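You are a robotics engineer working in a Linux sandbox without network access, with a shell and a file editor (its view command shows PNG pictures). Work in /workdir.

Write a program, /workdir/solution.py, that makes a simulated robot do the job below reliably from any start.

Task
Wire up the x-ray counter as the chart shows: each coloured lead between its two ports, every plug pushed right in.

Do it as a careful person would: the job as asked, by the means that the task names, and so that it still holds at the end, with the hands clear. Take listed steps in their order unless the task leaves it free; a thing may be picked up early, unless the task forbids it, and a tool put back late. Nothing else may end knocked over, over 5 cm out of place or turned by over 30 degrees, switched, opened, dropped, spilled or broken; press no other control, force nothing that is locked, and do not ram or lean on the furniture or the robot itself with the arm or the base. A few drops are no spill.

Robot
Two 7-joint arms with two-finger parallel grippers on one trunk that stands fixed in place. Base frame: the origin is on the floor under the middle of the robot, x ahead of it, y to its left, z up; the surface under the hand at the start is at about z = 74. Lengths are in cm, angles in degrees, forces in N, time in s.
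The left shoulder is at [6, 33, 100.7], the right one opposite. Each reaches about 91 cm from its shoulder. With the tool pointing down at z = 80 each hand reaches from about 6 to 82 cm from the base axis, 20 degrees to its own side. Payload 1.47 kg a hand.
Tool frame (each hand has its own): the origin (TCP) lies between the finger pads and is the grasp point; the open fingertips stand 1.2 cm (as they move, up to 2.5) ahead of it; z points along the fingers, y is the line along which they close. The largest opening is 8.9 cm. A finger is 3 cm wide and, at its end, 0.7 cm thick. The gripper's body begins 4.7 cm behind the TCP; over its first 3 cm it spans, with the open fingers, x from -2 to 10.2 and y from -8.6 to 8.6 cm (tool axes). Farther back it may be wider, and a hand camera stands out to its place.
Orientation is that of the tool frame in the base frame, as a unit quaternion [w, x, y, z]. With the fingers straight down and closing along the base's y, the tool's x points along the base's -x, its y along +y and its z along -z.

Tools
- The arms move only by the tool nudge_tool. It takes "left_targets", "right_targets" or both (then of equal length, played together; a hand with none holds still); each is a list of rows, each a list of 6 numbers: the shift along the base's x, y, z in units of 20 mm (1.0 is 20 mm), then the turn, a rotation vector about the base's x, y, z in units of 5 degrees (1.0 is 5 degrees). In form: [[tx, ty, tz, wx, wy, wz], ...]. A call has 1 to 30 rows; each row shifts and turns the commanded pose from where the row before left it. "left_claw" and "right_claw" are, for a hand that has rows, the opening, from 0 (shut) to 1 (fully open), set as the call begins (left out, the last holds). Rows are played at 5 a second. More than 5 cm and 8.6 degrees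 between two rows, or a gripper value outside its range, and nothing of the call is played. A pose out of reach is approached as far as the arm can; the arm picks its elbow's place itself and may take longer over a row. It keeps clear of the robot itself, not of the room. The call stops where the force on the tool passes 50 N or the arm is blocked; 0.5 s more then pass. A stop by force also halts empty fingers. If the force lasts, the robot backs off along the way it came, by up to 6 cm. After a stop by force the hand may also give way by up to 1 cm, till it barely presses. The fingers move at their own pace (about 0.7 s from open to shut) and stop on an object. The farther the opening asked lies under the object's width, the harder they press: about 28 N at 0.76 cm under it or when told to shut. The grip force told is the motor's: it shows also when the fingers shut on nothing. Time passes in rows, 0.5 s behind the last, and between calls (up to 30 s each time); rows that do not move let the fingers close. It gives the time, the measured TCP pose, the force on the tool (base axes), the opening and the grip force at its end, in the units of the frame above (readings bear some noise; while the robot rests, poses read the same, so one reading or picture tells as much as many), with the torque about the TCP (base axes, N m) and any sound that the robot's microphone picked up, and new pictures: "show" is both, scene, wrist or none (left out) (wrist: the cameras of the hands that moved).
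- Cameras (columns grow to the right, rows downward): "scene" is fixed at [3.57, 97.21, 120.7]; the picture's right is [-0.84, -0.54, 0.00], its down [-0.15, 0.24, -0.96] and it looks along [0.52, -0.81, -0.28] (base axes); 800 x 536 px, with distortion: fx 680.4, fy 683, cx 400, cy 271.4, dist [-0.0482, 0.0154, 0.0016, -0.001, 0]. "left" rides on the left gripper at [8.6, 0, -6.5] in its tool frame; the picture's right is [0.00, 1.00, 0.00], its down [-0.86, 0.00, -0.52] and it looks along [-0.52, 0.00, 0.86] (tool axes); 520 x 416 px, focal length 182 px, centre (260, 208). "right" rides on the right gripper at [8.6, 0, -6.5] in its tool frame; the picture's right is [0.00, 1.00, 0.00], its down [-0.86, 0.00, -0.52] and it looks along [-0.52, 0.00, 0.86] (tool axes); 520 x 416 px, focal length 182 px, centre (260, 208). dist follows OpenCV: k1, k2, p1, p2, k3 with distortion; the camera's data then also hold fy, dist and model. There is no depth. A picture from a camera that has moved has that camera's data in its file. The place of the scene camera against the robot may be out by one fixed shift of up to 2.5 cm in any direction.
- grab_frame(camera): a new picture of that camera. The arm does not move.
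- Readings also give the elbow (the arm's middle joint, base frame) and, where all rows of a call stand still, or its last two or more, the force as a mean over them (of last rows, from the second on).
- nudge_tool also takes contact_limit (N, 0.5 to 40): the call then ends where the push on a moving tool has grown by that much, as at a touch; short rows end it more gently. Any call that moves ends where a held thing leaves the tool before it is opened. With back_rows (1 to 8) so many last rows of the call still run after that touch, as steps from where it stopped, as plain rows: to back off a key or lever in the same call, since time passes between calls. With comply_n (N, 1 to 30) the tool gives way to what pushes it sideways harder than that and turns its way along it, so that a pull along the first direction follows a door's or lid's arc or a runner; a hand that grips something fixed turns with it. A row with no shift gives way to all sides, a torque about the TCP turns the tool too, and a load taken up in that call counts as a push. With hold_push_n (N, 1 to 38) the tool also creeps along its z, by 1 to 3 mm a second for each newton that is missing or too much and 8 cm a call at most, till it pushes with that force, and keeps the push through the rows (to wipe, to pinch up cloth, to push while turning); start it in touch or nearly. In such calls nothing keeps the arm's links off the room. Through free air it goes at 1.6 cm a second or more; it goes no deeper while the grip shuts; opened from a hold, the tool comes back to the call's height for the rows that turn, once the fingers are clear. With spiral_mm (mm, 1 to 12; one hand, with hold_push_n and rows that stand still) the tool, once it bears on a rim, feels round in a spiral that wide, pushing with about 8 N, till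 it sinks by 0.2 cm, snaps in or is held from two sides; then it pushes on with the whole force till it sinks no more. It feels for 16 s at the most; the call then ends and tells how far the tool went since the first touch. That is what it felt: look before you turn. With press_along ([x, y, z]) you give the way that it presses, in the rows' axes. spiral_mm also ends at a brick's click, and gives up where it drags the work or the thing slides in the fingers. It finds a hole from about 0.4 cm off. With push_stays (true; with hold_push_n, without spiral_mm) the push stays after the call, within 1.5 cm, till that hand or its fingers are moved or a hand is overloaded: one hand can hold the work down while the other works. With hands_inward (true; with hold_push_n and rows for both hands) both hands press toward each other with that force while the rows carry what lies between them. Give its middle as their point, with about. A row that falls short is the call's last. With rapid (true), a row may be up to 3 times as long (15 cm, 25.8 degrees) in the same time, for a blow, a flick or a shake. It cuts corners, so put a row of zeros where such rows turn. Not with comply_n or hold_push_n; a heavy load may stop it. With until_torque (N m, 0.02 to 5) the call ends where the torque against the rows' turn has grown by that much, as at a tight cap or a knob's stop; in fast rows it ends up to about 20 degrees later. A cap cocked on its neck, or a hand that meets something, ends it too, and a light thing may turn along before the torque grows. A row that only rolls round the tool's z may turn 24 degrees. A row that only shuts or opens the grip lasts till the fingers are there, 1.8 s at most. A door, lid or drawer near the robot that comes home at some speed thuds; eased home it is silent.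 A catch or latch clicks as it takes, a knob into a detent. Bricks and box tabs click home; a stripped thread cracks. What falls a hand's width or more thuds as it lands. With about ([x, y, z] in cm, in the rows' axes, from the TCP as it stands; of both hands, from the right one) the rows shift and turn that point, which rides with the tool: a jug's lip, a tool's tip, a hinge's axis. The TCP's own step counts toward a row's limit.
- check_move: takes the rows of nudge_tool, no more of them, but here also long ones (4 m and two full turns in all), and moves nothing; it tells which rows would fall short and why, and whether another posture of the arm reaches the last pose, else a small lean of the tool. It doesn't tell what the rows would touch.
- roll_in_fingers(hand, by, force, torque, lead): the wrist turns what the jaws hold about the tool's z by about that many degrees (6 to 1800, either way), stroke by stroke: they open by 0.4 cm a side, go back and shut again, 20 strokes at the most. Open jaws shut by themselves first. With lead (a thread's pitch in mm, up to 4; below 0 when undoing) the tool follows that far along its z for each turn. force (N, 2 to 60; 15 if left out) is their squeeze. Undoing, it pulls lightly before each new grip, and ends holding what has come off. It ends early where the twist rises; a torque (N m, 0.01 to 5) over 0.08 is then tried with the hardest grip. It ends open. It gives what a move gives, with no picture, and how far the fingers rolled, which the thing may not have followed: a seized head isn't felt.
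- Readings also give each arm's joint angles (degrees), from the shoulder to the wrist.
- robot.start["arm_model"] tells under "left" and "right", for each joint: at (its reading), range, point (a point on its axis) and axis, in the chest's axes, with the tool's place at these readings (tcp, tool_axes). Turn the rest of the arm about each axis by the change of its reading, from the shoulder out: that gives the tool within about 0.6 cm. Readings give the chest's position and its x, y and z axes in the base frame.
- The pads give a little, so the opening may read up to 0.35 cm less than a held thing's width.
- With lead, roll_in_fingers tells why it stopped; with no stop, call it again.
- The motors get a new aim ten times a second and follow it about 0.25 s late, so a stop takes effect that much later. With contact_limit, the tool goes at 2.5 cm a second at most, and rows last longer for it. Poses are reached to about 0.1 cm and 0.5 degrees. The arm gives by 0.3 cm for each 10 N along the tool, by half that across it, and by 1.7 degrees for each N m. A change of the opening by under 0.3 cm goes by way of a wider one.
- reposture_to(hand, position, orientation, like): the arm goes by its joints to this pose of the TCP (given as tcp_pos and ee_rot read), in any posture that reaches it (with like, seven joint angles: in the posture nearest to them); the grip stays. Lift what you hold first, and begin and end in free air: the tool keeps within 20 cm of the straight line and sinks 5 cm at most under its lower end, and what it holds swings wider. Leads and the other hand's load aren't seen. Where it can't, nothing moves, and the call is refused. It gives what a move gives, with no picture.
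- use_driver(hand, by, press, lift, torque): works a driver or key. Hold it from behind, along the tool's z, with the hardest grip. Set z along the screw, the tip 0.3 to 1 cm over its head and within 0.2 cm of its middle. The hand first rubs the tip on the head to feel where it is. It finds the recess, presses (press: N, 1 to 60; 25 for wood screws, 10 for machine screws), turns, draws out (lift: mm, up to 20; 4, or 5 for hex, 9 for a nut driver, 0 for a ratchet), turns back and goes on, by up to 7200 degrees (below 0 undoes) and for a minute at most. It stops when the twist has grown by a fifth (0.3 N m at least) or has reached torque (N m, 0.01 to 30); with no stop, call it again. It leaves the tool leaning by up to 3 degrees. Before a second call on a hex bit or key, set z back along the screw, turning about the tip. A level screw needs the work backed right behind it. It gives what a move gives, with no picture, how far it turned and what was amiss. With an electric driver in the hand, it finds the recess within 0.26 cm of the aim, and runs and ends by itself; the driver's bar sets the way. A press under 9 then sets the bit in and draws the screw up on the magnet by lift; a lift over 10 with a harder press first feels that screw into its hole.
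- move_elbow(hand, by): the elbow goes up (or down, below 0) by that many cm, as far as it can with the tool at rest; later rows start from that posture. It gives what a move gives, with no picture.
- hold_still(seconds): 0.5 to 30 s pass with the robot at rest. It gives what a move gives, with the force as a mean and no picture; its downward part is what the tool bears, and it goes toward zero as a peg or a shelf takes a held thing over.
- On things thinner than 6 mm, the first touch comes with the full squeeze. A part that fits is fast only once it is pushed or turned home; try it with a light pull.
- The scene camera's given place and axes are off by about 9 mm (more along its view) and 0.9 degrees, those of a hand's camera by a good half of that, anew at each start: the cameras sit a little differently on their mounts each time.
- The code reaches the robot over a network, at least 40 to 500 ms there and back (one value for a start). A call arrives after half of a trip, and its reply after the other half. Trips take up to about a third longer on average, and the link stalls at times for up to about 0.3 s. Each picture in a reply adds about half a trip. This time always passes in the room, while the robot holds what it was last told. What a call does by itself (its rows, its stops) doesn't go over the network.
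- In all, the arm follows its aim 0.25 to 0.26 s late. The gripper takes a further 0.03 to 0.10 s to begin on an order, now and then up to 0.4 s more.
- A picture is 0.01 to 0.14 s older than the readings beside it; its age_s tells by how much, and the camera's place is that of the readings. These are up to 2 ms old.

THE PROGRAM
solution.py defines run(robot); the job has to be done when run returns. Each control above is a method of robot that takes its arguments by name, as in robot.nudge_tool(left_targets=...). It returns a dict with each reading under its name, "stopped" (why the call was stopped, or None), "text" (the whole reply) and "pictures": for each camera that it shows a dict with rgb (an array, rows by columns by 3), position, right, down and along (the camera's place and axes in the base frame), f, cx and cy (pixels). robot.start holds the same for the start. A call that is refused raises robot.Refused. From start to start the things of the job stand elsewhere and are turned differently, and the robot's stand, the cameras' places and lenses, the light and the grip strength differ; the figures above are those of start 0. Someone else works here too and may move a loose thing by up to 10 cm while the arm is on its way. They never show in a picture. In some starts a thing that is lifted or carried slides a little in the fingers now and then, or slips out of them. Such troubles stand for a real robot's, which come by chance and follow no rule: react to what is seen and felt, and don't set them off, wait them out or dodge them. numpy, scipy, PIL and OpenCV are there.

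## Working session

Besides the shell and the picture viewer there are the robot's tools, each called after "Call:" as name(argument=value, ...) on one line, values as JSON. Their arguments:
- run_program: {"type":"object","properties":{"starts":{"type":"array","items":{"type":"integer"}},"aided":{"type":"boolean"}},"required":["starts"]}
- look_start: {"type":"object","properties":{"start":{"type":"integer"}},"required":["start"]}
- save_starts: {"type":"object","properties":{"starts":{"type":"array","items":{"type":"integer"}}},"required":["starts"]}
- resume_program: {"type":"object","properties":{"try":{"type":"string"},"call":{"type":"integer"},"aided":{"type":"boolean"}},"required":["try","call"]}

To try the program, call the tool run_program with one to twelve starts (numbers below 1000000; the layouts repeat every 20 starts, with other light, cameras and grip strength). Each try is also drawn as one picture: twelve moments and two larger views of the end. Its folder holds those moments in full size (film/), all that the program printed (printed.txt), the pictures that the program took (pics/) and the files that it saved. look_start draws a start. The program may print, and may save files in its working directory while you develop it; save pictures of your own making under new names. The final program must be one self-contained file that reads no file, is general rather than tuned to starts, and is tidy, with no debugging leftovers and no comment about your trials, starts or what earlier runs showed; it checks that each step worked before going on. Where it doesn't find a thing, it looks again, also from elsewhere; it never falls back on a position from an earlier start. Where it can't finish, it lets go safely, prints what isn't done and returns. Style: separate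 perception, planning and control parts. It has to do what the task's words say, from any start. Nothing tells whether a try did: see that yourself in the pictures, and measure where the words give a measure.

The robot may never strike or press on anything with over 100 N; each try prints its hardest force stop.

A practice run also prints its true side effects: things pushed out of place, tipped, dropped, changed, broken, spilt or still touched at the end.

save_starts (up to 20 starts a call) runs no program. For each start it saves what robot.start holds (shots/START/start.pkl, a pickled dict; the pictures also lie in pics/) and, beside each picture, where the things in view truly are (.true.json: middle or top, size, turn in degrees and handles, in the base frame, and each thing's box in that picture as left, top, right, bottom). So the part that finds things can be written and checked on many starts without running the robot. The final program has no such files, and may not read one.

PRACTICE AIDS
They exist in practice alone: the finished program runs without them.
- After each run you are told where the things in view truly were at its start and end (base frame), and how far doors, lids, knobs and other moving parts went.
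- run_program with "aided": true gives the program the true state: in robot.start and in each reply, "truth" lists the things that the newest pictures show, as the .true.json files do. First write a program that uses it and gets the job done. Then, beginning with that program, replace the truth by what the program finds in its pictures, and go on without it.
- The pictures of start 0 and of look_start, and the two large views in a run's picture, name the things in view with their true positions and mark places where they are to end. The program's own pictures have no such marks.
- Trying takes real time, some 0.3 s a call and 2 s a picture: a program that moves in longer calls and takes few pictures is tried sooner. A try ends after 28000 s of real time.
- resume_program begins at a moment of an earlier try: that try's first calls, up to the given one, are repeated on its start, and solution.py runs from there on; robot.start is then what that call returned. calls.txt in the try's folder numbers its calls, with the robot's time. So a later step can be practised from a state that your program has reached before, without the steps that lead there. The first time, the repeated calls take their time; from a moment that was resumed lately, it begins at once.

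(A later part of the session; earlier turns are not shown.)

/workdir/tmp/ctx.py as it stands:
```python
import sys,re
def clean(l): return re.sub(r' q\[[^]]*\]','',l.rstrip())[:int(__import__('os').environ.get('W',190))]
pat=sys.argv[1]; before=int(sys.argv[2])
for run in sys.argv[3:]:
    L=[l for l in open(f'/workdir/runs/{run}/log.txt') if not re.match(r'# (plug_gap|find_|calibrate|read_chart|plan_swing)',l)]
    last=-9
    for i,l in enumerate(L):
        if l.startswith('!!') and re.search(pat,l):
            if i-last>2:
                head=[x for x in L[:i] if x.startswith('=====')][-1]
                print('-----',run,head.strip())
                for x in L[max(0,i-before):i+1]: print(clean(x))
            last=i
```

```bash
cd /workdir; for s in 20 21 22 24 26 27 29 31 33 36 38; do echo "== $s"; grep -E "^(=====|!! (pick|haul|connect|drag)|# plan_grasp)" runs/011_start$s/log.txt | sed -e 's/# plan_grasp open /o/' -e 's/ h [0-9.]* tilt/ t/' -e 's/===== connect/\nC/' -e 's/===== drag/\nD/' -e 's/===== haul/\nH/' -e 's/===== //' -e 's/!! pick_up HITCH.*//' -e 's/!! [a-z]* HITCH/!!/' -e 's/the fingers did not shut on.*/noshut/' -e 's/the [a-z]* plug has slid.*/slid/' -e 's/the [a-z]* hand was stopped.*/stopped/' -e 's/ roll -\?0//' -e 's/ sb 2.60//' -e 's/ t 16.0//' -e 's/ cost / c/' -e 's/bite /b/' -e 's/ left / L /' -e 's/ right / R /' | awk '{printf "%s%s", ($0 ~ /^[CDH] /? "\n":" | "), $0}' | sed -e 's/ |  *|/ |/g' -e 's/o2.5 b0.63 c-2.89/ok/g' -e 's/ | *$//' | grep -v -E "^[CD] [^|]*\| ok \| ok( \| put_down [0-9.]*)?$" | cut -c1-170; echo; done 2>&1 | grep -v "^ *$" | grep -v "| search$"
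```

```text
== 20
 | search 
D blue L 8.0 | o2.0 b0.48 roll -5 c-2.15 | o2.0 b0.48 roll -5 c-2.15 | put_down 30.8
C blue AMPLIFIER OUT R y-8.4 | o2.0 b0.54 roll 3 c-2.27 | o2.0 b0.54 roll 3 c-2.27
C yellow ANALYSER OUT L y20.1 | o2.5 sb 2.00 b0.22 c1.52 | o2.5 b0.22 c1.46 | !! noshut | recover 
C yellow ANALYSER OUT L y20.2 | o2.5 sb 2.00 b0.22 c1.52 | o2.5 sb 2.00 b0.22 c1.52 | put_down 20.2
C yellow ANALYSER OUT L y20.2 | o2.0 b0.63 c-1.72 | o2.0 b0.63 c-1.67
C blue ANALYSER IN L y24.9 | ok | o2.5 b0.63 c-2.88
C red HV SUPPLY OUT R y11.4 | ok | ok | press_home HV SUPPLY OUT
C red DETECTOR HV L y50.3 | o2.5 b0.66 c-2.98 | o2.5 b0.66 c-2.98
C green DETECTOR SIGNAL L y50.8 | o2.5 b0.66 c-2.98 | o2.5 b0.66 c-2.98 | withdraw 
== 21
 | search 
D blue L 8.0 | o2.0 b0.48 roll -5 c-2.15 | o2.0 b0.48 roll -5 c-2.15 | put_down 30.8
C yellow ANALYSER OUT L y20.2 | o2.5 sb 2.00 b0.22 c1.52 | o2.5 b0.22 c1.50 | put_down 20.2
C yellow ANALYSER OUT L y20.0 | o2.0 b0.63 c-1.53 | o2.0 b0.63 c-1.51
C blue ANALYSER IN L y24.6 | o2.5 b0.63 c1.38 | o2.5 b0.63 c1.34
C red DETECTOR HV L y55.0 | o2.5 b0.66 c-2.98 | o2.5 b0.66 c-2.98 | press_home DETECTOR HV
C green DETECTOR SIGNAL L y50.3 | o2.5 b0.66 c-2.98 | o2.5 b0.66 c-2.98 | withdraw 
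== 22
 | search 
D blue L 8.0 | o2.0 b0.48 roll -5 c-2.15 | o2.0 b0.48 roll -5 c-2.15 | put_down 30.8
C blue AMPLIFIER OUT R y-8.3 | o2.0 b0.54 roll 3 c-2.27 | o2.0 b0.54 roll 3 c-2.27
C yellow ANALYSER OUT L y20.6 | o2.5 b0.22 c1.34 | o2.5 b0.22 c1.34 | put_down 20.6
C yellow ANALYSER OUT L y20.5 | o2.5 b0.22 c1.34 | o2.5 b0.22 c1.34 | !! noshut | recover 
C yellow ANALYSER OUT L y20.4 | o2.5 b0.22 c1.33 | o2.5 b0.22 c1.34 | put_down 20.4
H yellow
C yellow ANALYSER OUT L y22.0 | o2.5 b0.61 c-2.82 | o2.5 b0.62 c-2.86 | !! slid | recover  | put_down 22.0
C red DETECTOR HV L y32.3 | o2.5 sb 1.40 t -6.0 b0.36 roll -8 c2.31 | o2.5 sb 1.40 t -6.0 b0.36 roll -8 c2.31 | put_down 32.3
C green DETECTOR SIGNAL L y50.1 | o2.5 b0.66 c-2.98 | o2.5 b0.66 c-2.98
C red HV SUPPLY OUT R y10.1 | o2.5 b0.52 c-1.62 | o2.5 b0.59 c-1.80 | !! slid | recover  | put_down 10.2
C red HV SUPPLY OUT R y10.3 | ok | o2.5 b0.66 c-2.98 | !! noshut | recover 
C red HV SUPPLY OUT R y9.3 | ok | ok | !! slid | recover  | put_down 9.4 | search 
H red | !! noshut | recover 
C red HV SUPPLY OUT R y7.8 | o2.0 sb 3.20 b0.62 c5.41 | o2.0 sb 3.20 b0.63 c5.40 | put_down 7.8
C yellow ANALYSER OUT L y17.1 | o2.5 b0.66 c-2.98 | o2.5 b0.66 c-2.98
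C red HV SUPPLY OUT R y8.7 | o2.5 b0.66 c-2.98 | o2.5 b0.66 c-2.98 | withdraw 
== 24
 | search 
D blue L 8.0 | o2.0 b0.48 roll -5 c-2.15 | o2.0 b0.48 roll -5 c-2.15 | put_down 30.7
C blue AMPLIFIER OUT R y-8.7 | o2.5 b0.46 roll 5 c-2.19 | o2.5 b0.46 roll 5 c-2.19
C yellow ANALYSER OUT L y20.1 | o2.5 sb 2.00 b0.22 c1.52 | o2.5 sb 2.00 b0.22 c1.52 | put_down 20.1
C yellow ANALYSER OUT L y20.0 | o2.0 b0.63 c0.00 | o2.0 b0.63 c-0.08
C blue ANALYSER IN L y24.5 | o2.5 b0.59 c-2.78 | ok
C red DETECTOR HV L y54.6 | o2.5 b0.66 c-2.98 | o2.5 b0.66 c-2.98
C green DETECTOR SIGNAL L y50.7 | o2.5 b0.66 c-2.98 | o2.5 b0.66 c-2.98 | withdraw 
== 26
 | search 
D blue L 8.0 | o2.0 b0.48 roll -5 c-2.15 | o2.0 b0.48 roll -5 c-2.15 | put_down 30.8
C green AMPLIFIER IN R y-9.3 | ok | ok | !! noshut | recover 
C green AMPLIFIER IN R y-9.3 | ok | ok | !! noshut | recover 
C green AMPLIFIER IN R y-9.4 | ok | ok | !! noshut | recover 
H green | !! noshut | recover 
C green AMPLIFIER IN R y-9.5 | ok | ok | !! noshut | recover 
C blue AMPLIFIER OUT R y-8.4 | o2.0 b0.63 c-2.59 | o2.0 b0.63 c-2.59
C blue ANALYSER IN L y25.4 | o2.0 b0.63 c-2.69 | o2.0 b0.63 c-2.69
C red DETECTOR HV L y55.2 | o2.5 b0.66 c-2.98 | o2.5 b0.66 c-2.98
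C green DETECTOR SIGNAL L y52.6 | o2.5 b0.66 c-2.98 | o2.5 b0.66 c-2.98
C green AMPLIFIER IN R y-8.8 | ok | ok | !! noshut | recover 
C green AMPLIFIER IN R y-8.8 | ok | ok | !! noshut | recover 
H green | !! noshut | recover 
C green AMPLIFIER IN R y-8.7 | ok | ok | !! noshut | recover 
C green AMPLIFIER IN R y-10.9 | ok | ok | withdraw 
== 27
 | search 
D blue L 8.0 | o2.0 b0.48 roll -5 c-2.15 | o2.0 b0.48 roll -5 c-2.15 | put_down 30.7
C green AMPLIFIER IN R y-10.0 | o2.5 b0.51 c-2.54 | ok
C blue AMPLIFIER OUT R y-8.4 | o2.0 t 32.0 b0.48 roll 5 c-1.41 | o2.0 t 32.0 b0.48 roll 5 c-1.41 | !! slid | recover  | put_down -8.4
C yellow ANALYSER OUT L y20.3 | o2.5 sb 2.00 b0.22 c1.57 | o2.5 sb 2.00 b0.22 c1.54 | put_down 20.3
C yellow ANALYSER OUT L y20.6 | o2.5 b0.63 c-2.83 | o2.5 b0.63 c-2.83 | !! stopped | recover  | press_home AMPLIFIER OUT | press_home AMPLIFIER OUT | press_home COUNTER I
C red HV SUPPLY OUT R y11.3 | o2.5 b0.22 c1.34 | o2.5 b0.22 c1.34 | put_down 11.3
C red HV SUPPLY OUT R y11.4 | o2.5 b0.22 c1.34 | o2.5 b0.22 c1.34 | put_down 11.4
C red HV SUPPLY OUT R y11.3 | o2.5 b0.22 c1.34 | o2.5 b0.22 c1.34 | put_down 11.3
H red
C red HV SUPPLY OUT R y10.9 | o2.5 b0.63 c0.23 | o2.5 b0.63 c0.20 | !! slid | recover  | put_down 11.1
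C green DETECTOR SIGNAL L y49.6 | o2.5 sb 3.20 b0.33 c1.18 | o2.5 sb 3.20 b0.33 c1.19 | put_down 49.6
C green DETECTOR SIGNAL L y49.6 | o2.5 b0.16 c1.51 | o2.5 sb 3.20 b0.29 c1.32 | !! stopped | recover 
C green DETECTOR SIGNAL L y49.7 | o2.5 sb 3.20 b0.23 c1.50 | o2.5 b0.16 c1.53 | put_down 49.7
H green | !! noshut | recover 
C green DETECTOR SIGNAL L y49.8 | o2.5 sb 3.20 b0.22 c1.53 | o2.5 sb 3.20 b0.20 c1.59 | !! noshut | recover 
C red DETECTOR HV L y51.2 | o2.5 b0.66 c-2.98 | ok
C green DETECTOR SIGNAL L y50.0 | o2.5 b0.13 c1.60 | o2.5 b0.11 c1.66 | put_down 50.0
C green DETECTOR SIGNAL L y50.1 | o2.5 b0.66 c-2.98 | o2.5 b0.66 c-2.98
C red HV SUPPLY OUT R y6.9 | o2.0 b0.63 c-1.21 | o2.0 b0.63 c-1.07 | put_down 6.9 | !! stopped | recover 
C red HV SUPPLY OUT R y7.8 | o2.5 b0.53 roll 3 c-2.43 | o2.5 b0.63 c-2.79 | put_down 7.8
H red | !! noshut | recover 
C red HV SUPPLY OUT R y8.7 | o2.5 b0.66 c-2.98 | ok | withdraw 
== 29
 | search 
D blue L 8.0 | o2.0 b0.48 roll -5 c-2.15 | o2.0 b0.48 roll -5 c-2.15 | put_down 30.7
C blue AMPLIFIER OUT R y-8.5 | o2.5 b0.53 roll 3 c-2.43 | o2.5 b0.53 roll 3 c-2.43
C yellow ANALYSER OUT L y20.2 | o2.5 sb 2.00 b0.22 c1.52 | o2.5 sb 2.00 b0.22 c1.52 | put_down 20.2
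C yellow ANALYSER OUT L y20.0 | o2.0 b0.63 c-0.60 | o2.0 b0.63 c-0.65
C blue ANALYSER IN L y25.1 | o2.0 b0.63 c-0.51 | o2.0 b0.63 c-0.21
C red HV SUPPLY OUT R y11.2 | o2.5 t 6.0 b0.63 c0.61 | o2.5 t 6.0 b0.63 c0.61 | put_down 11.2
C red DETECTOR HV L y51.3 | o2.5 b0.66 c-2.98 | o2.5 b0.66 c-2.98
C green DETECTOR SIGNAL L y51.0 | o2.5 b0.66 c-2.98 | o2.5 b0.66 c-2.98 | withdraw 
== 31
 | search 
D blue L 8.0 | o2.0 b0.48 roll -5 c-2.15 | o2.0 b0.48 roll -5 c-2.15 | put_down 30.8
C blue AMPLIFIER OUT R y-8.5 | o2.0 b0.14 roll 17 c2.12 | o2.0 b0.14 roll 17 c2.12 | put_down -8.5 | !! stopped | recover 
C blue AMPLIFIER OUT R y-9.9 | o2.0 sb 1.40 b0.40 roll 8 c1.53 | o2.0 sb 1.40 b0.40 roll 8 c1.53 | put_down -9.9
C blue AMPLIFIER OUT R y-9.9 | o2.5 b0.63 c-2.79 | o2.5 b0.63 c-2.79
C yellow ANALYSER OUT L y20.6 | o2.5 sb 2.00 b0.27 c1.42 | o2.5 sb 2.00 b0.22 c1.52 | put_down 20.6
C yellow ANALYSER OUT L y20.7 | o2.0 sb 1.40 b0.63 c1.16 | o2.0 sb 1.40 b0.63 c1.22 | put_down 20.7
C yellow ANALYSER OUT L y20.7 | o2.0 b0.63 c-0.68 | o2.0 b0.53 c-0.36
C blue ANALYSER IN L y24.6 | o2.0 b0.63 c-2.12 | o2.0 b0.63 c-2.04
C red DETECTOR HV L y55.0 | o2.5 sb 3.20 t 6.0 b0.11 c2.26 | o2.5 sb 3.20 b0.21 c1.54 | !! noshut | recover 
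C red DETECTOR HV L y50.0 | # plan_grasp none | !! there is no room to grasp the red plug | recover 
H red
H red
C red DETECTOR HV L y49.4 | o2.5 b0.19 c1.43 | o2.5 sb 3.20 b0.21 c1.55 | put_down 49.4
C green DETECTOR SIGNAL L y50.3 | o2.5 b0.66 c-2.98 | o2.5 b0.66 c-2.98
C red DETECTOR HV L y49.5 | o2.5 sb 3.20 b0.36 c1.11 | o2.5 sb 3.20 b0.32 c1.23 | put_down 49.5
C red DETECTOR HV L y49.3 | o2.5 b0.31 c-1.93 | o2.5 sb 3.20 b0.37 c1.07 | put_down 49.3
H red | !! noshut | recover 
C red DETECTOR HV L y49.2 | o2.5 b0.30 c-1.91 | o2.5 sb 3.20 b0.37 c1.08 | put_down 49.2
C red DETECTOR HV L y49.1 | o2.5 b0.33 c-1.98 | o2.5 sb 3.20 b0.35 c1.12 | put_down 49.1
C red DETECTOR HV L y49.1 | o2.5 b0.32 c-1.95 | o2.5 sb 3.20 b0.35 c1.12 | put_down 49.1
H red | !! noshut | recover  | withdraw 
== 33
 | search 
D red L 17.0 | ok | o2.5 b0.52 c-2.57 | put_down 54.8
D blue L 8.0 | o2.0 b0.48 roll -5 c-2.15 | o2.0 b0.48 roll -5 c-2.15 | put_down 30.7
C blue AMPLIFIER OUT R y-8.5 | o2.0 t 32.0 b0.48 roll 5 c-1.41 | o2.0 t 32.0 b0.48 roll 5 c-1.41 | !! slid | recover  | put_down -8.6
C yellow ANALYSER OUT L y20.2 | o2.5 b0.63 c1.10 | o2.5 b0.63 c1.23 | !! slid | recover  | put_down 20.2
C yellow ANALYSER OUT L y20.7 | o2.5 b0.15 c1.56 | o2.5 b0.22 c1.34 | put_down 20.7
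C yellow ANALYSER OUT L y20.6 | o2.0 b0.63 c-2.69 | o2.0 b0.63 c-2.69
C blue ANALYSER IN L y24.8 | o2.0 b0.63 c-2.14 | o2.0 b0.63 c-2.14
C red HV SUPPLY OUT R y11.3 | ok | ok | press_home AMPLIFIER IN | press_home AMPLIFIER IN | press_home AMPLIFIER IN | press_home AMPLIFIER IN | press_home AMPLIFIER IN | 
C red DETECTOR HV L y54.7 | o2.5 b0.66 c-2.98 | o2.5 b0.66 c-2.98
C green DETECTOR SIGNAL L y27.8 | o2.0 b0.54 c-0.40 | o2.0 b0.63 c-0.51 | !! slid | recover  | put_down 27.9
C green DETECTOR SIGNAL L y27.8 | o2.5 b0.54 c-2.61 | ok | withdraw 
== 36
 | search 
D blue L 8.0 | o2.0 b0.48 roll -5 c-2.15 | o2.0 b0.48 roll -5 c-2.15 | put_down 30.7
C blue AMPLIFIER OUT R y-8.6 | o2.0 t 32.0 b0.48 roll 5 c-1.41 | o2.0 t 32.0 b0.48 roll 5 c-1.41 | !! slid | recover  | put_down -8.6
C yellow ANALYSER OUT L y20.6 | o2.5 sb 2.00 b0.22 c1.52 | o2.5 sb 2.00 b0.22 c1.52 | put_down 20.6
C yellow ANALYSER OUT L y21.5 | o2.5 b0.54 c-2.63 | o2.5 b0.57 c-2.72
C red HV SUPPLY OUT R y11.5 | o2.5 b0.53 roll 3 c-2.53 | o2.5 b0.53 roll 3 c-2.53
C red DETECTOR HV L y55.2 | o2.5 sb 3.20 b0.13 c1.79 | o2.5 sb 3.20 t 6.0 b0.13 c2.20 | !! noshut | recover 
C red DETECTOR HV L y50.0 | o2.5 b0.66 c-2.98 | o2.5 b0.66 c-2.98
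C green DETECTOR SIGNAL L y51.1 | o2.5 b0.66 c-2.98 | o2.5 b0.66 c-2.98 | withdraw 
== 38
 | search 
D blue L 8.0 | o2.0 b0.48 roll -5 c-2.15 | o2.0 b0.48 roll -5 c-2.15 | put_down 30.8
C blue AMPLIFIER OUT R y-8.6 | o2.5 b0.63 c-2.79 | o2.5 b0.63 c-2.79
C yellow ANALYSER OUT L y19.9 | o2.5 b0.63 c0.39 | o2.5 b0.63 c0.38
C red DETECTOR HV L y54.7 | o2.5 t 6.0 b0.11 c2.07 | o2.5 b0.17 c1.50 | put_down 54.7 | !! stopped | recover 
C red DETECTOR HV L y44.5 | o2.0 b0.64 c-2.45 | o2.0 b0.64 c-2.43
C green DETECTOR SIGNAL L y50.6 | o2.5 b0.66 c-2.98 | o2.5 b0.66 c-2.98 | withdraw 
```

```bash
cd /workdir; W=130 python tmp/ctx.py "shut on the green" 3 011_start26 | grep -E "g2[0-9]|^--" | head -12; echo; grep -h -E "g(2[0-9]) " runs/011_start26/log.txt | grep -E " n 2 " | awk '{for(i=1;i<=NF;i++) if($i ~ /^w[0-9]/) printf "%s%s ", $4,$i}'; echo; for s in 20 21 22 24 25 27 29 31 33 36 38; do echo -n "$s: "; grep -A1 "'contact_limit': 4.0" runs/011_start$s/log.txt | grep -E " n 2 .* g(1|2)[0-9] " | awk '{for(i=1;i<=NF;i++) if($i ~ /^w[0-9]/) printf "%s ", substr($i,2)}'; echo; done
for s in 31 36 38; do awk '/===== connect red DETECTOR HV/{f=1} f{print; if(++n>9) exit}' runs/011_start$s/log.txt | grep -E "^#|PIC" | grep -v -e find_ -e swing | sed -e 's/ q\[[^]]*\]//' | cut -c1-130; done
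```

```text
----- 011_start26 ===== connect green AMPLIFIER IN right y-9.3
----- 011_start26 ===== connect green AMPLIFIER IN right y-9.3
----- 011_start26 ===== connect green AMPLIFIER IN right y-9.4
----- 011_start26 ===== haul green
   95 t 328.0 r n 2 p[-22.05  -5.67   2.53] a[-274.8   -0.1    0.1] F[-2.1  0.1  1.4] w1.16 g23 ey-31
----- 011_start26 ===== connect green AMPLIFIER IN right y-9.5
----- 011_start26 ===== connect green AMPLIFIER IN right y-8.8
----- 011_start26 ===== connect green AMPLIFIER IN right y-8.8
----- 011_start26 ===== haul green
----- 011_start26 ===== connect green AMPLIFIER IN right y-8.7

lw1.39 lw1.39 lw1.39 rw1.16 rw1.43 rw1.38 lw1.44 lw1.43 rw1.36 lw1.39 lw1.38 rw1.36 
20: 1.37 1.36 1.38 1.41 1.41 1.41 0.00 1.34 1.35 1.39 1.40 1.38 1.36 
21: 1.40 1.42 1.40 1.38 1.34 1.44 1.28 1.36 1.41 1.40 1.39 1.40 
22: 1.41 1.38 1.40 1.41 1.40 1.44 1.28 0.02 1.35 0.36 1.35 1.35 1.41 1.36 1.37 1.33 0.00 1.32 0.00 1.40 1.43 1.38 
24: 1.42 1.42 1.42 1.41 1.35 1.39 1.41 1.36 1.35 1.41 1.38 1.40 
25: 1.40 1.40 1.35 1.42 1.37 1.41 1.43 1.56 1.42 1.34 1.37 1.39 1.39 0.33 1.35 1.33 
27: 1.41 1.38 1.38 1.40 1.41 1.39 1.39 1.41 1.39 1.35 1.38 1.27 1.35 0.41 1.36 1.33 1.26 1.32 1.34 0.00 1.41 1.28 1.37 1.34 1.39 1.42 1.38 
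29: 1.40 1.40 1.40 1.40 1.41 1.35 1.36 1.41 1.33 1.42 1.37 1.41 1.36 
31: 1.39 1.40 1.38 1.40 1.26 1.39 1.32 1.42 1.39 1.39 1.38 1.33 1.37 0.00 0.47 0.45 1.33 1.37 1.35 1.36 1.39 1.35 1.37 1.34 1.39 
33: 1.41 1.41 1.41 1.41 1.36 1.41 1.35 1.55 1.20 1.41 1.38 1.40 1.40 1.37 1.38 
36: 1.40 1.40 1.35 1.38 1.40 1.38 1.42 1.40 1.41 1.44 1.40 0.02 1.42 1.36 
38: 1.41 1.41 1.42 1.41 1.39 1.41 1.42 1.35 1.42 1.37 1.39 1.37 
  216 t 638.9 l n 9 p[-10.28  61.93  10.66] a[85.9 -0.1 -0.2] F[-0.1  0.3 -0.3] w2.48 g0 ey37  PIC 216 
  217 t 641.7 l n 6 p[-18.88  56.22  10.42] a[94.3  0.2  0.3] F[-0.6 -0.2 -0.1] w2.48 g0 ey29  PIC 217 
# fit_plug red flat=False (-12.40,49.95,-0.09) y94 p-3.5 [0.94 0.94] T[-0.02  0.01  0.02] tilt 86
# plan_grasp open 2.5 sb 3.20 h 2.54 tilt 6.0 bite 0.11 roll 0 cost 2.26
  218 t 645.5 l n 9 p[-12.13  47.34   5.62] a[94.1  2.4 -0. ] F[ 0.   0.4 -0.2] w2.48 g0 ey33  PIC 218 
# fit_plug red flat=False (-12.39,49.93,-0.13) y93 p-5.9 [0.93 0.94 0.92] T[-0.02  0.03  0.03] tilt 86
# plan_grasp open 2.5 sb 3.20 h 2.62 tilt 16.0 bite 0.21 roll 0 cost 1.54
  199 t 566.7 l n 9 p[-12.7   62.02  10.78] a[94.6 -0.  -0.2] F[ 0.4  0.4 -0.2] w2.48 g0 ey37  PIC 199 
  200 t 569.2 l n 6 p[-3.57 56.89 10.31] a[91.6 -0.1  0.2] F[ 0.2  0.  -0. ] w2.48 g0 ey39  PIC 200 
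# fit_plug red flat=False (-12.43,49.97,-0.16) y92 p-5.1 [0.95 0.94] T[-0.02  0.04 -0.05] tilt 86
# plan_grasp open 2.5 sb 3.20 h 2.70 tilt 16.0 bite 0.13 roll 0 cost 1.79
  201 t 573.3 l n10 p[-12.23  47.3    5.84] a[92.7 10.9 -0.1] F[ 0.3  0.1 -0.4] w2.48 g0 ey34  PIC 201 
# fit_plug red flat=False (-12.42,49.99,-0.13) y92 p-4.2 [0.95 0.94 0.93] T[-0.02  0.03 -0.07] tilt 86
# plan_grasp open 2.5 sb 3.20 h 2.52 tilt 6.0 bite 0.13 roll 0 cost 2.20
  169 t 483.2 l n 9 p[-8.72 61.51 10.72] a[82.5 -0.1  0.1] F[ 0.2  0.4 -0.3] w2.48 g0 ey33  PIC 169 
  170 t 486.0 l n 6 p[-1.44 55.86 10.4 ] a[83. -0.  0.] F[ 0.4 -0.3 -0. ] w2.48 g0 ey34  PIC 170 
# fit_plug red flat=False (-9.86,49.91,-0.07) y83 p-3.6 [0.93 0.94] T[0.05 0.03 0.  ] tilt 85
# plan_grasp open 2.5 sb 2.60 h 2.54 tilt 6.0 bite 0.11 roll 0 cost 2.07
  171 t 489.7 l n 9 p[-10.33  47.64   5.87] a[82.8  2.4 -0.2] F[ 0.2 -0.  -0.2] w2.48 g0 ey32  PIC 171 
# fit_plug red flat=False (-9.88,49.89,-0.11) y84 p-5.8 [0.93 0.94 0.93] T[0.07 0.06 0.02] tilt 85
# plan_grasp open 2.5 sb 2.60 h 2.66 tilt 16.0 bite 0.17 roll 0 cost 1.50
```

```bash
cd /workdir; awk '/===== connect green AMPLIFIER IN/{f=1} f{print; if(++n>24) exit}' runs/011_start26/log.txt | grep -v -e find_ -e swing -e plug_gap | cut -c1-200;  grep -n "PIC" runs/011_start26/log.txt | awk '{print $2}' | tr '\n' ' ' | cut -c1-300
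```

```text
===== connect green AMPLIFIER IN right y-9.3
   56 t 194.7 l n11 p[-11.96  44.12  23.02] a[52.2  0.1  0.1] F[-0.6  0.4  0.4] w2.48 g0 ey44 q[27, -49, -28, 150, -21, 76, -115]   
   57 t 197.8 r n11 p[-23.17 -13.05  10.47] a[-98.3   0.1  -0.1] F[-0.3  0.4  0. ] w2.48 g0 ey-44 q[33, -54, 9, 177, 9, 57, -48]  PIC 057 
   58 t 200.8 r n 6 p[-14.56 -17.31  10.27] a[-98.3  -0.    0.2] F[ 0.5 -0.3  0.5] w2.48 g0 ey-37 q[20, -34, -1, 168, -1, 46, -62]  PIC 058 
# fit_plug green flat=False (-22.62,-9.29,-0.08) y-98 p0.7 [0.91 0.91] T[ 0.01 -0.01 -0.  ] tilt 90
# fit_plug green flat=True (-22.63,-9.28,-0.10) y-98 p0.0 [0.91 0.91] T[ 0.01 -0.01 -0.  ] tilt 90
# plan_grasp open 2.5 sb 2.60 h 2.20 tilt 16.0 bite 0.63 roll 0 cost -2.89
   59 t 205.0 r n10 p[-22.41  -6.67   4.94] a[-98.   15.8  -0.2] F[ 0.1 -0.1 -0.2] w2.48 g0 ey-32 q[30, -13, 27, 160, -1, 46, -26]  PIC 059 
# fit_plug green flat=False (-22.62,-9.28,-0.10) y-98 p0.3 [0.91 0.91 0.92] T[ 0.   -0.02  0.  ] tilt 90
# fit_plug green flat=True (-22.62,-9.28,-0.10) y-98 p0.0 [0.91 0.91 0.92] T[ 0.   -0.02 -0.  ] tilt 90
# plan_grasp open 2.5 sb 2.60 h 2.20 tilt 16.0 bite 0.63 roll 0 cost -2.89
   60 t 208.0 r n 4 p[-22.26  -6.74   3.55] a[-98.   15.8  -0.2] F[ 0.  -0.1 -0.1] w2.48 g0 ey-31 q[28, -10, 27, 161, -4, 43, -24]   
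   61 t 209.7 r n 7 p[-22.06  -6.71   2.82] a[-98.1  16.1   0.2] F[-0.3 -0.3  1.5] w2.48 g0 ey-31 q[28, -8, 28, 160, -6, 41, -22] {'contact_limit': 4.0}  ['stopped in row 5 (right hand): TOUCH']
   62 t 211.3 r n 2 p[-22.02  -6.53   3.03] a[-98.1  16.    0.2] F[-1.6  0.9  4.5] w0.01 g17 ey-31 q[28, -8, 28, 160, -5, 42, -23]   
   63 t 213.3 r n 2 p[-22.03  -6.56   3.04] a[-98.1  16.1   0.2] F[ 0.1 -0.   0.4] w2.50 g0 ey-31 q[28, -8, 28, 160, -5, 42, -23]   
   64 t 215.0 r n 4 p[-22.36  -6.92   3.99] a[-98.1  16.1   0.2] F[-0.3 -0.3  0.1] w2.50 g0 ey-31 q[29, -11, 28, 161, -3, 44, -24]   
!! pick_up HITCH the fingers did not shut on the green plug alone
!! connect HITCH the fingers did not shut on the green plug alone
===== recover 
   65 t 217.1 r n 6 p[-22.4  -6.8  10.4] a[-98.1  16.1   0.2] F[ 0.2 -0.2  0.2] w2.50 g0 ey-35 q[32, -24, 25, 157, 2, 59, -30]   
   66 t 221.5 r n17 p[-10.24  -0.02  21.09] a[ 0.2 21.9 -0.3] F[ 0.  -0.1  0. ] w2.50 g0 ey-38 q[43, -26, 6, 148, -20, 45, -118]  PIC 066 
   67 t 224.2 r n 8 p[-4.55 -6.87 21.15] a[ 0.4 -9.6  0.3] F[-0.  -0.3 -0. ] w2.50 g0 ey-34 q[43, -8, -15, 126, 3, 71, -154]  PIC 067 
2 3 4 5 7 8 9 10 11 12 14 16 17 18 29 30 31 32 42 43 44 45 55 57 58 59 66 67 68 69 70 77 78 79 80 81 88 89 90 91 98 99 100 101 102 109 110 111 112 113 119 128 129 130 131 137 145 147 148 149 156 164 165 166 167 173 181 183 184 185 191 200 202 203 204 210 218 219 220 221 227 237 239 240 241 248 249 2
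```

```bash
cd /workdir && wc -l src/*.py && cat src/a_geometry.py
```

```text
  247 src/a_geometry.py
  242 src/b_sockets.py
   51 src/c2_chart.py
  260 src/c_plugs.py
  506 src/d_plan.py
  614 src/e_control.py
 1920 total
"""Wires up the x-ray counter: each coloured lead between the two ports that the chart joins.

Lengths are in cm, angles in degrees, forces in N. The file has four parts: the sizes of the
equipment and some geometry, perception, planning, and control.
"""
import functools
import itertools
from collections import Counter
from dataclasses import dataclass, replace

import cv2
import numpy as np
from scipy import ndimage
from scipy.optimize import least_squares
from scipy.spatial import ConvexHull
from scipy.spatial.transform import Rotation

# ----------------------------------------------------------------------------------------------
# Equipment and geometry
# ----------------------------------------------------------------------------------------------

HANDS = ("left", "right")
SIDE = {"left": 1.0, "right": -1.0}
COLOURS = ("red", "green", "blue", "yellow")

TABLE_Z = 74.0
BOARD_THICKNESS = 0.8

# Each unit has a frame at the middle of its front panel's foot: x into the panel, y to the left.
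# The ports are listed from left to right, as on the chart, with their unit and their y.
PORTS = {
    "DETECTOR SIGNAL": ("detector", 2.3),
    "DETECTOR HV": ("detector", -2.3),
    "HV SUPPLY OUT": ("crate", 12.75),
    "ANALYSER IN": ("crate", 6.35),
    "ANALYSER OUT": ("crate", 2.15),
    "AMPLIFIER IN": ("crate", -2.15),
    "AMPLIFIER OUT": ("crate", -6.35),
    "COUNTER IN": ("crate", -10.65),
    "COUNTER GATE": ("crate", -14.85),
}
PORT_HEIGHT = 5.0
BOARD_X, BOARD_Y = (-21.5, 15.5), (-28.0, 46.0)  # in the crate's frame
DETECTOR_Y = 30.0  # where on the board the search for the detector begins

# Boxes (x range, y range, z range) in each unit's frame: its housing first, then knobs, foot, handles.
SOLIDS = {
    "crate": [((0, 14), (-18, 18), (0, 16)),
              *(((-1.2, 0), (y - 1.1, y + 1.1), (9.9, 12.1)) for y in (12.75, 4.25, -4.25)),
              *(((-8.2, 2.2), (y - 0.8, y + 0.8), (0, 2.0)) for y in (44.5, -26.5))],
    "detector": [((0, 13), (-4.5, 4.5), (0, 10.6)), ((-1, 13), (-6, 6), (0, 1.0))],
}
NEAR_WALL = ((-60, 40), (-70, -43), (0, 80))  # in the crate's frame
TRUNK = ((-20, 12), (-24, 24), (0, 135))  # in the base frame

# A plug has its origin on its axis at the shoulder, which meets the panel when it is right in.
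PLUG_RADIUS = 0.7
COLLAR_END, BARREL_END, BOOT_END = 0.8, 2.8, 4.0  # distances behind the shoulder
BOOT_RADII = (0.4, 0.28)
CABLE_RADIUS = 0.225
PIN_LENGTH = {"red": 3.0, "green": 1.0, "blue": 1.0, "yellow": 1.0}

UP = np.array([0.0, 0.0, 1.0])


def turn(axis, angle):
    return Rotation.from_euler(axis, angle, degrees=True).as_matrix()


def wrap(angle):
    return (angle + 180.0) % 360.0 - 180.0


def within(value, bounds):
    return min(bounds) < value < max(bounds)


def unit(vector):
    return vector / np.linalg.norm(vector, axis=-1, keepdims=True)


def bearing(vector):
    return float(np.degrees(np.arctan2(vector[1], vector[0])))


def attitude(yaw, pitch=0.0, roll=0.0):
    """Axes of a thing whose x points along `yaw`, nose up by `pitch`, rolled about the level."""
    return turn("z", yaw) @ turn("x", roll) @ turn("y", -pitch)


def tool_attitude(yaw, tilt=0.0, roll=0.0):
    """Fingers down and leaning toward `yaw` by `tilt`, with the hand camera behind them."""
    return attitude(yaw, tilt, roll) @ np.diag([-1.0, 1.0, -1.0])


@dataclass(frozen=True)
class Pose:
    """A frame: its origin and its axes (as columns) in the frame that holds it."""
    p: np.ndarray
    R: np.ndarray

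    def to_outer(self, points):
        return np.asarray(points, float) @ self.R.T + self.p

    def to_local(self, points):
        return (np.asarray(points, float) - self.p) @ self.R

    def __matmul__(self, other):
        return Pose(self.to_outer(other.p), self.R @ other.R)

    def inverse(self):
        return Pose(-self.p @ self.R, self.R.T)

    def shifted(self, shift):
        return Pose(self.p + shift, self.R)

    @property
    def axis(self):
        return self.R[:, 0]

    @property
    def yaw(self):
        return bearing(self.axis)

    @property
    def pitch(self):
        return float(np.degrees(np.arcsin(np.clip(self.axis[2], -1.0, 1.0))))


def level_pose(x, y, z, yaw):
    return Pose(np.array([x, y, z], float), turn("z", yaw))


BASE = level_pose(0, 0, 0, 0)


def port_in_unit(port):
    return np.array([0.0, PORTS[port][1], PORT_HEIGHT])


def ports_of(name):
    return [port for port, (owner, _) in PORTS.items() if owner == name]


@dataclass
class Rig:
    """Where the crate and the detector stand."""
    units: dict

    @property
    def crate(self):
        return self.units["crate"]

    @property
    def board_z(self):
        return self.crate.p[2]

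    def port(self, port):
        """The pose of a plug that is right in this port."""
        owner = self.units[PORTS[port][0]]
        return Pose(owner.to_outer(port_in_unit(port)), owner.R)

    def y_of(self, pose):
        """How far to the left of the crate's middle the pose is."""
        return float(self.crate.to_local(pose.p)[1])

    def covers(self, point):
        """Whether the point lies within a unit's housing, seen from above."""
        for name, ((xs, ys, _), *_) in SOLIDS.items():
            x, y, _ = self.units[name].to_local(point)
            if xs[0] < x < xs[1] and ys[0] < y < ys[1]:
                return True
        return False

    def floor_z(self, point):
        x, y, _ = self.crate.to_local(point)
        on_board = BOARD_X[0] < x < BOARD_X[1] and BOARD_Y[0] < y < BOARD_Y[1]
        return self.board_z - (0.0 if on_board else BOARD_THICKNESS)


FINGER_TIP, FINGER_HALF_WIDTH, FINGER_THICKNESS = 2.5, 1.55, 0.7
FULL_OPENING = 8.87


def corners(xs, ys, zs):
    return np.array(list(itertools.product(xs, ys, zs)), float)


def finger_parts(opening):
    """Convex pieces of the two fingers in the tool's frame, each given by its corners."""
    inner = opening / 2
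    knuckle = min(5.15 + inner, 8.6)
    tip = FINGER_TIP - 1.3 * max(0.0, (opening - 3.0) / (FULL_OPENING - 3.0)) ** 2
    width = (-FINGER_HALF_WIDTH, FINGER_HALF_WIDTH)
    one = [corners(width, (inner, inner + FINGER_THICKNESS), (tip - 4.0, tip)),
           corners(width, (inner + FINGER_THICKNESS, inner + 1.3), (tip - 4.0, tip - 1.2)),
           np.vstack([corners((-0.9, 0.9), (inner + 0.5, inner + 2.4), (tip - 2.8,)),
                      corners((-0.9, 0.9), (1.0, knuckle), (-4.7,))])]
    return one + [part * [1, -1, 1] for part in one]


def body_parts():
    """Convex pieces of the gripper's body, its camera and the wrist, in the tool's frame."""
    ring = np.radians(np.arange(0, 360, 30))
    wrist = np.array([(6.0 * np.cos(a), 6.0 * np.sin(a), z) for a in ring for z in (-15.0, -24.0)])
    camera = [(x, y, z) for x, z in ((9.9, -6.7), (11.1, -8.7), (8.6, -10.2), (7.5, -8.2))
              for y in (-1.4, 1.4)]
    return [corners((-2.3, 2.3), (-5.1, 5.1), (-4.7, -8.0)),
            np.vstack([corners((-2.3, 2.3), (-5.1, 5.1), (-8.0,)),
                       corners((-3.4, 3.4), (-5.1, 5.1), (-14.0,))]),
            corners((-5.5, -3.3), (-1.7, 1.7), (-8.1, -11.8)), np.array(camera), wrist]


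@dataclass(frozen=True)
class Grip:
    """How a plug sits in the fingers: the TCP's place behind its shoulder and over its axis."""
    setback: float
    height: float
    tilt: float

    @classmethod
    def between(cls, tool, plug):
        """The grip that results when the fingers shut on the plug and bring it to their middle."""
        x, _, z = tool.to_local(plug.p)
        along = plug.axis @ tool.R
        tilt = np.arctan2(along[2], -along[0])
        return cls(float(z * np.sin(tilt) - x * np.cos(tilt)), float(z * np.cos(tilt) + x * np.sin(tilt)),
                   float(np.degrees(tilt)))

    @property
    def tool_in_plug(self):
        return Pose(np.array([-self.setback, 0.0, self.height]), tool_attitude(0.0, self.tilt))

    @property
    def plug_in_tool(self):
        return self.tool_in_plug.inverse()

    @property
    def bite(self):
        """How far the fingers' lowest corner reaches past the plug's axis."""
        tilt = np.radians(self.tilt)
        return FINGER_TIP * np.cos(tilt) + FINGER_HALF_WIDTH * abs(np.sin(tilt)) - self.height

    @property
    def suits_plugging(self):
        """Whether the grip is firm, and the hand stays off the panel with the plug right in."""
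        return self.bite > 0.3 and self.tilt > 13.0 and 2.3 < self.setback < 3.0
```

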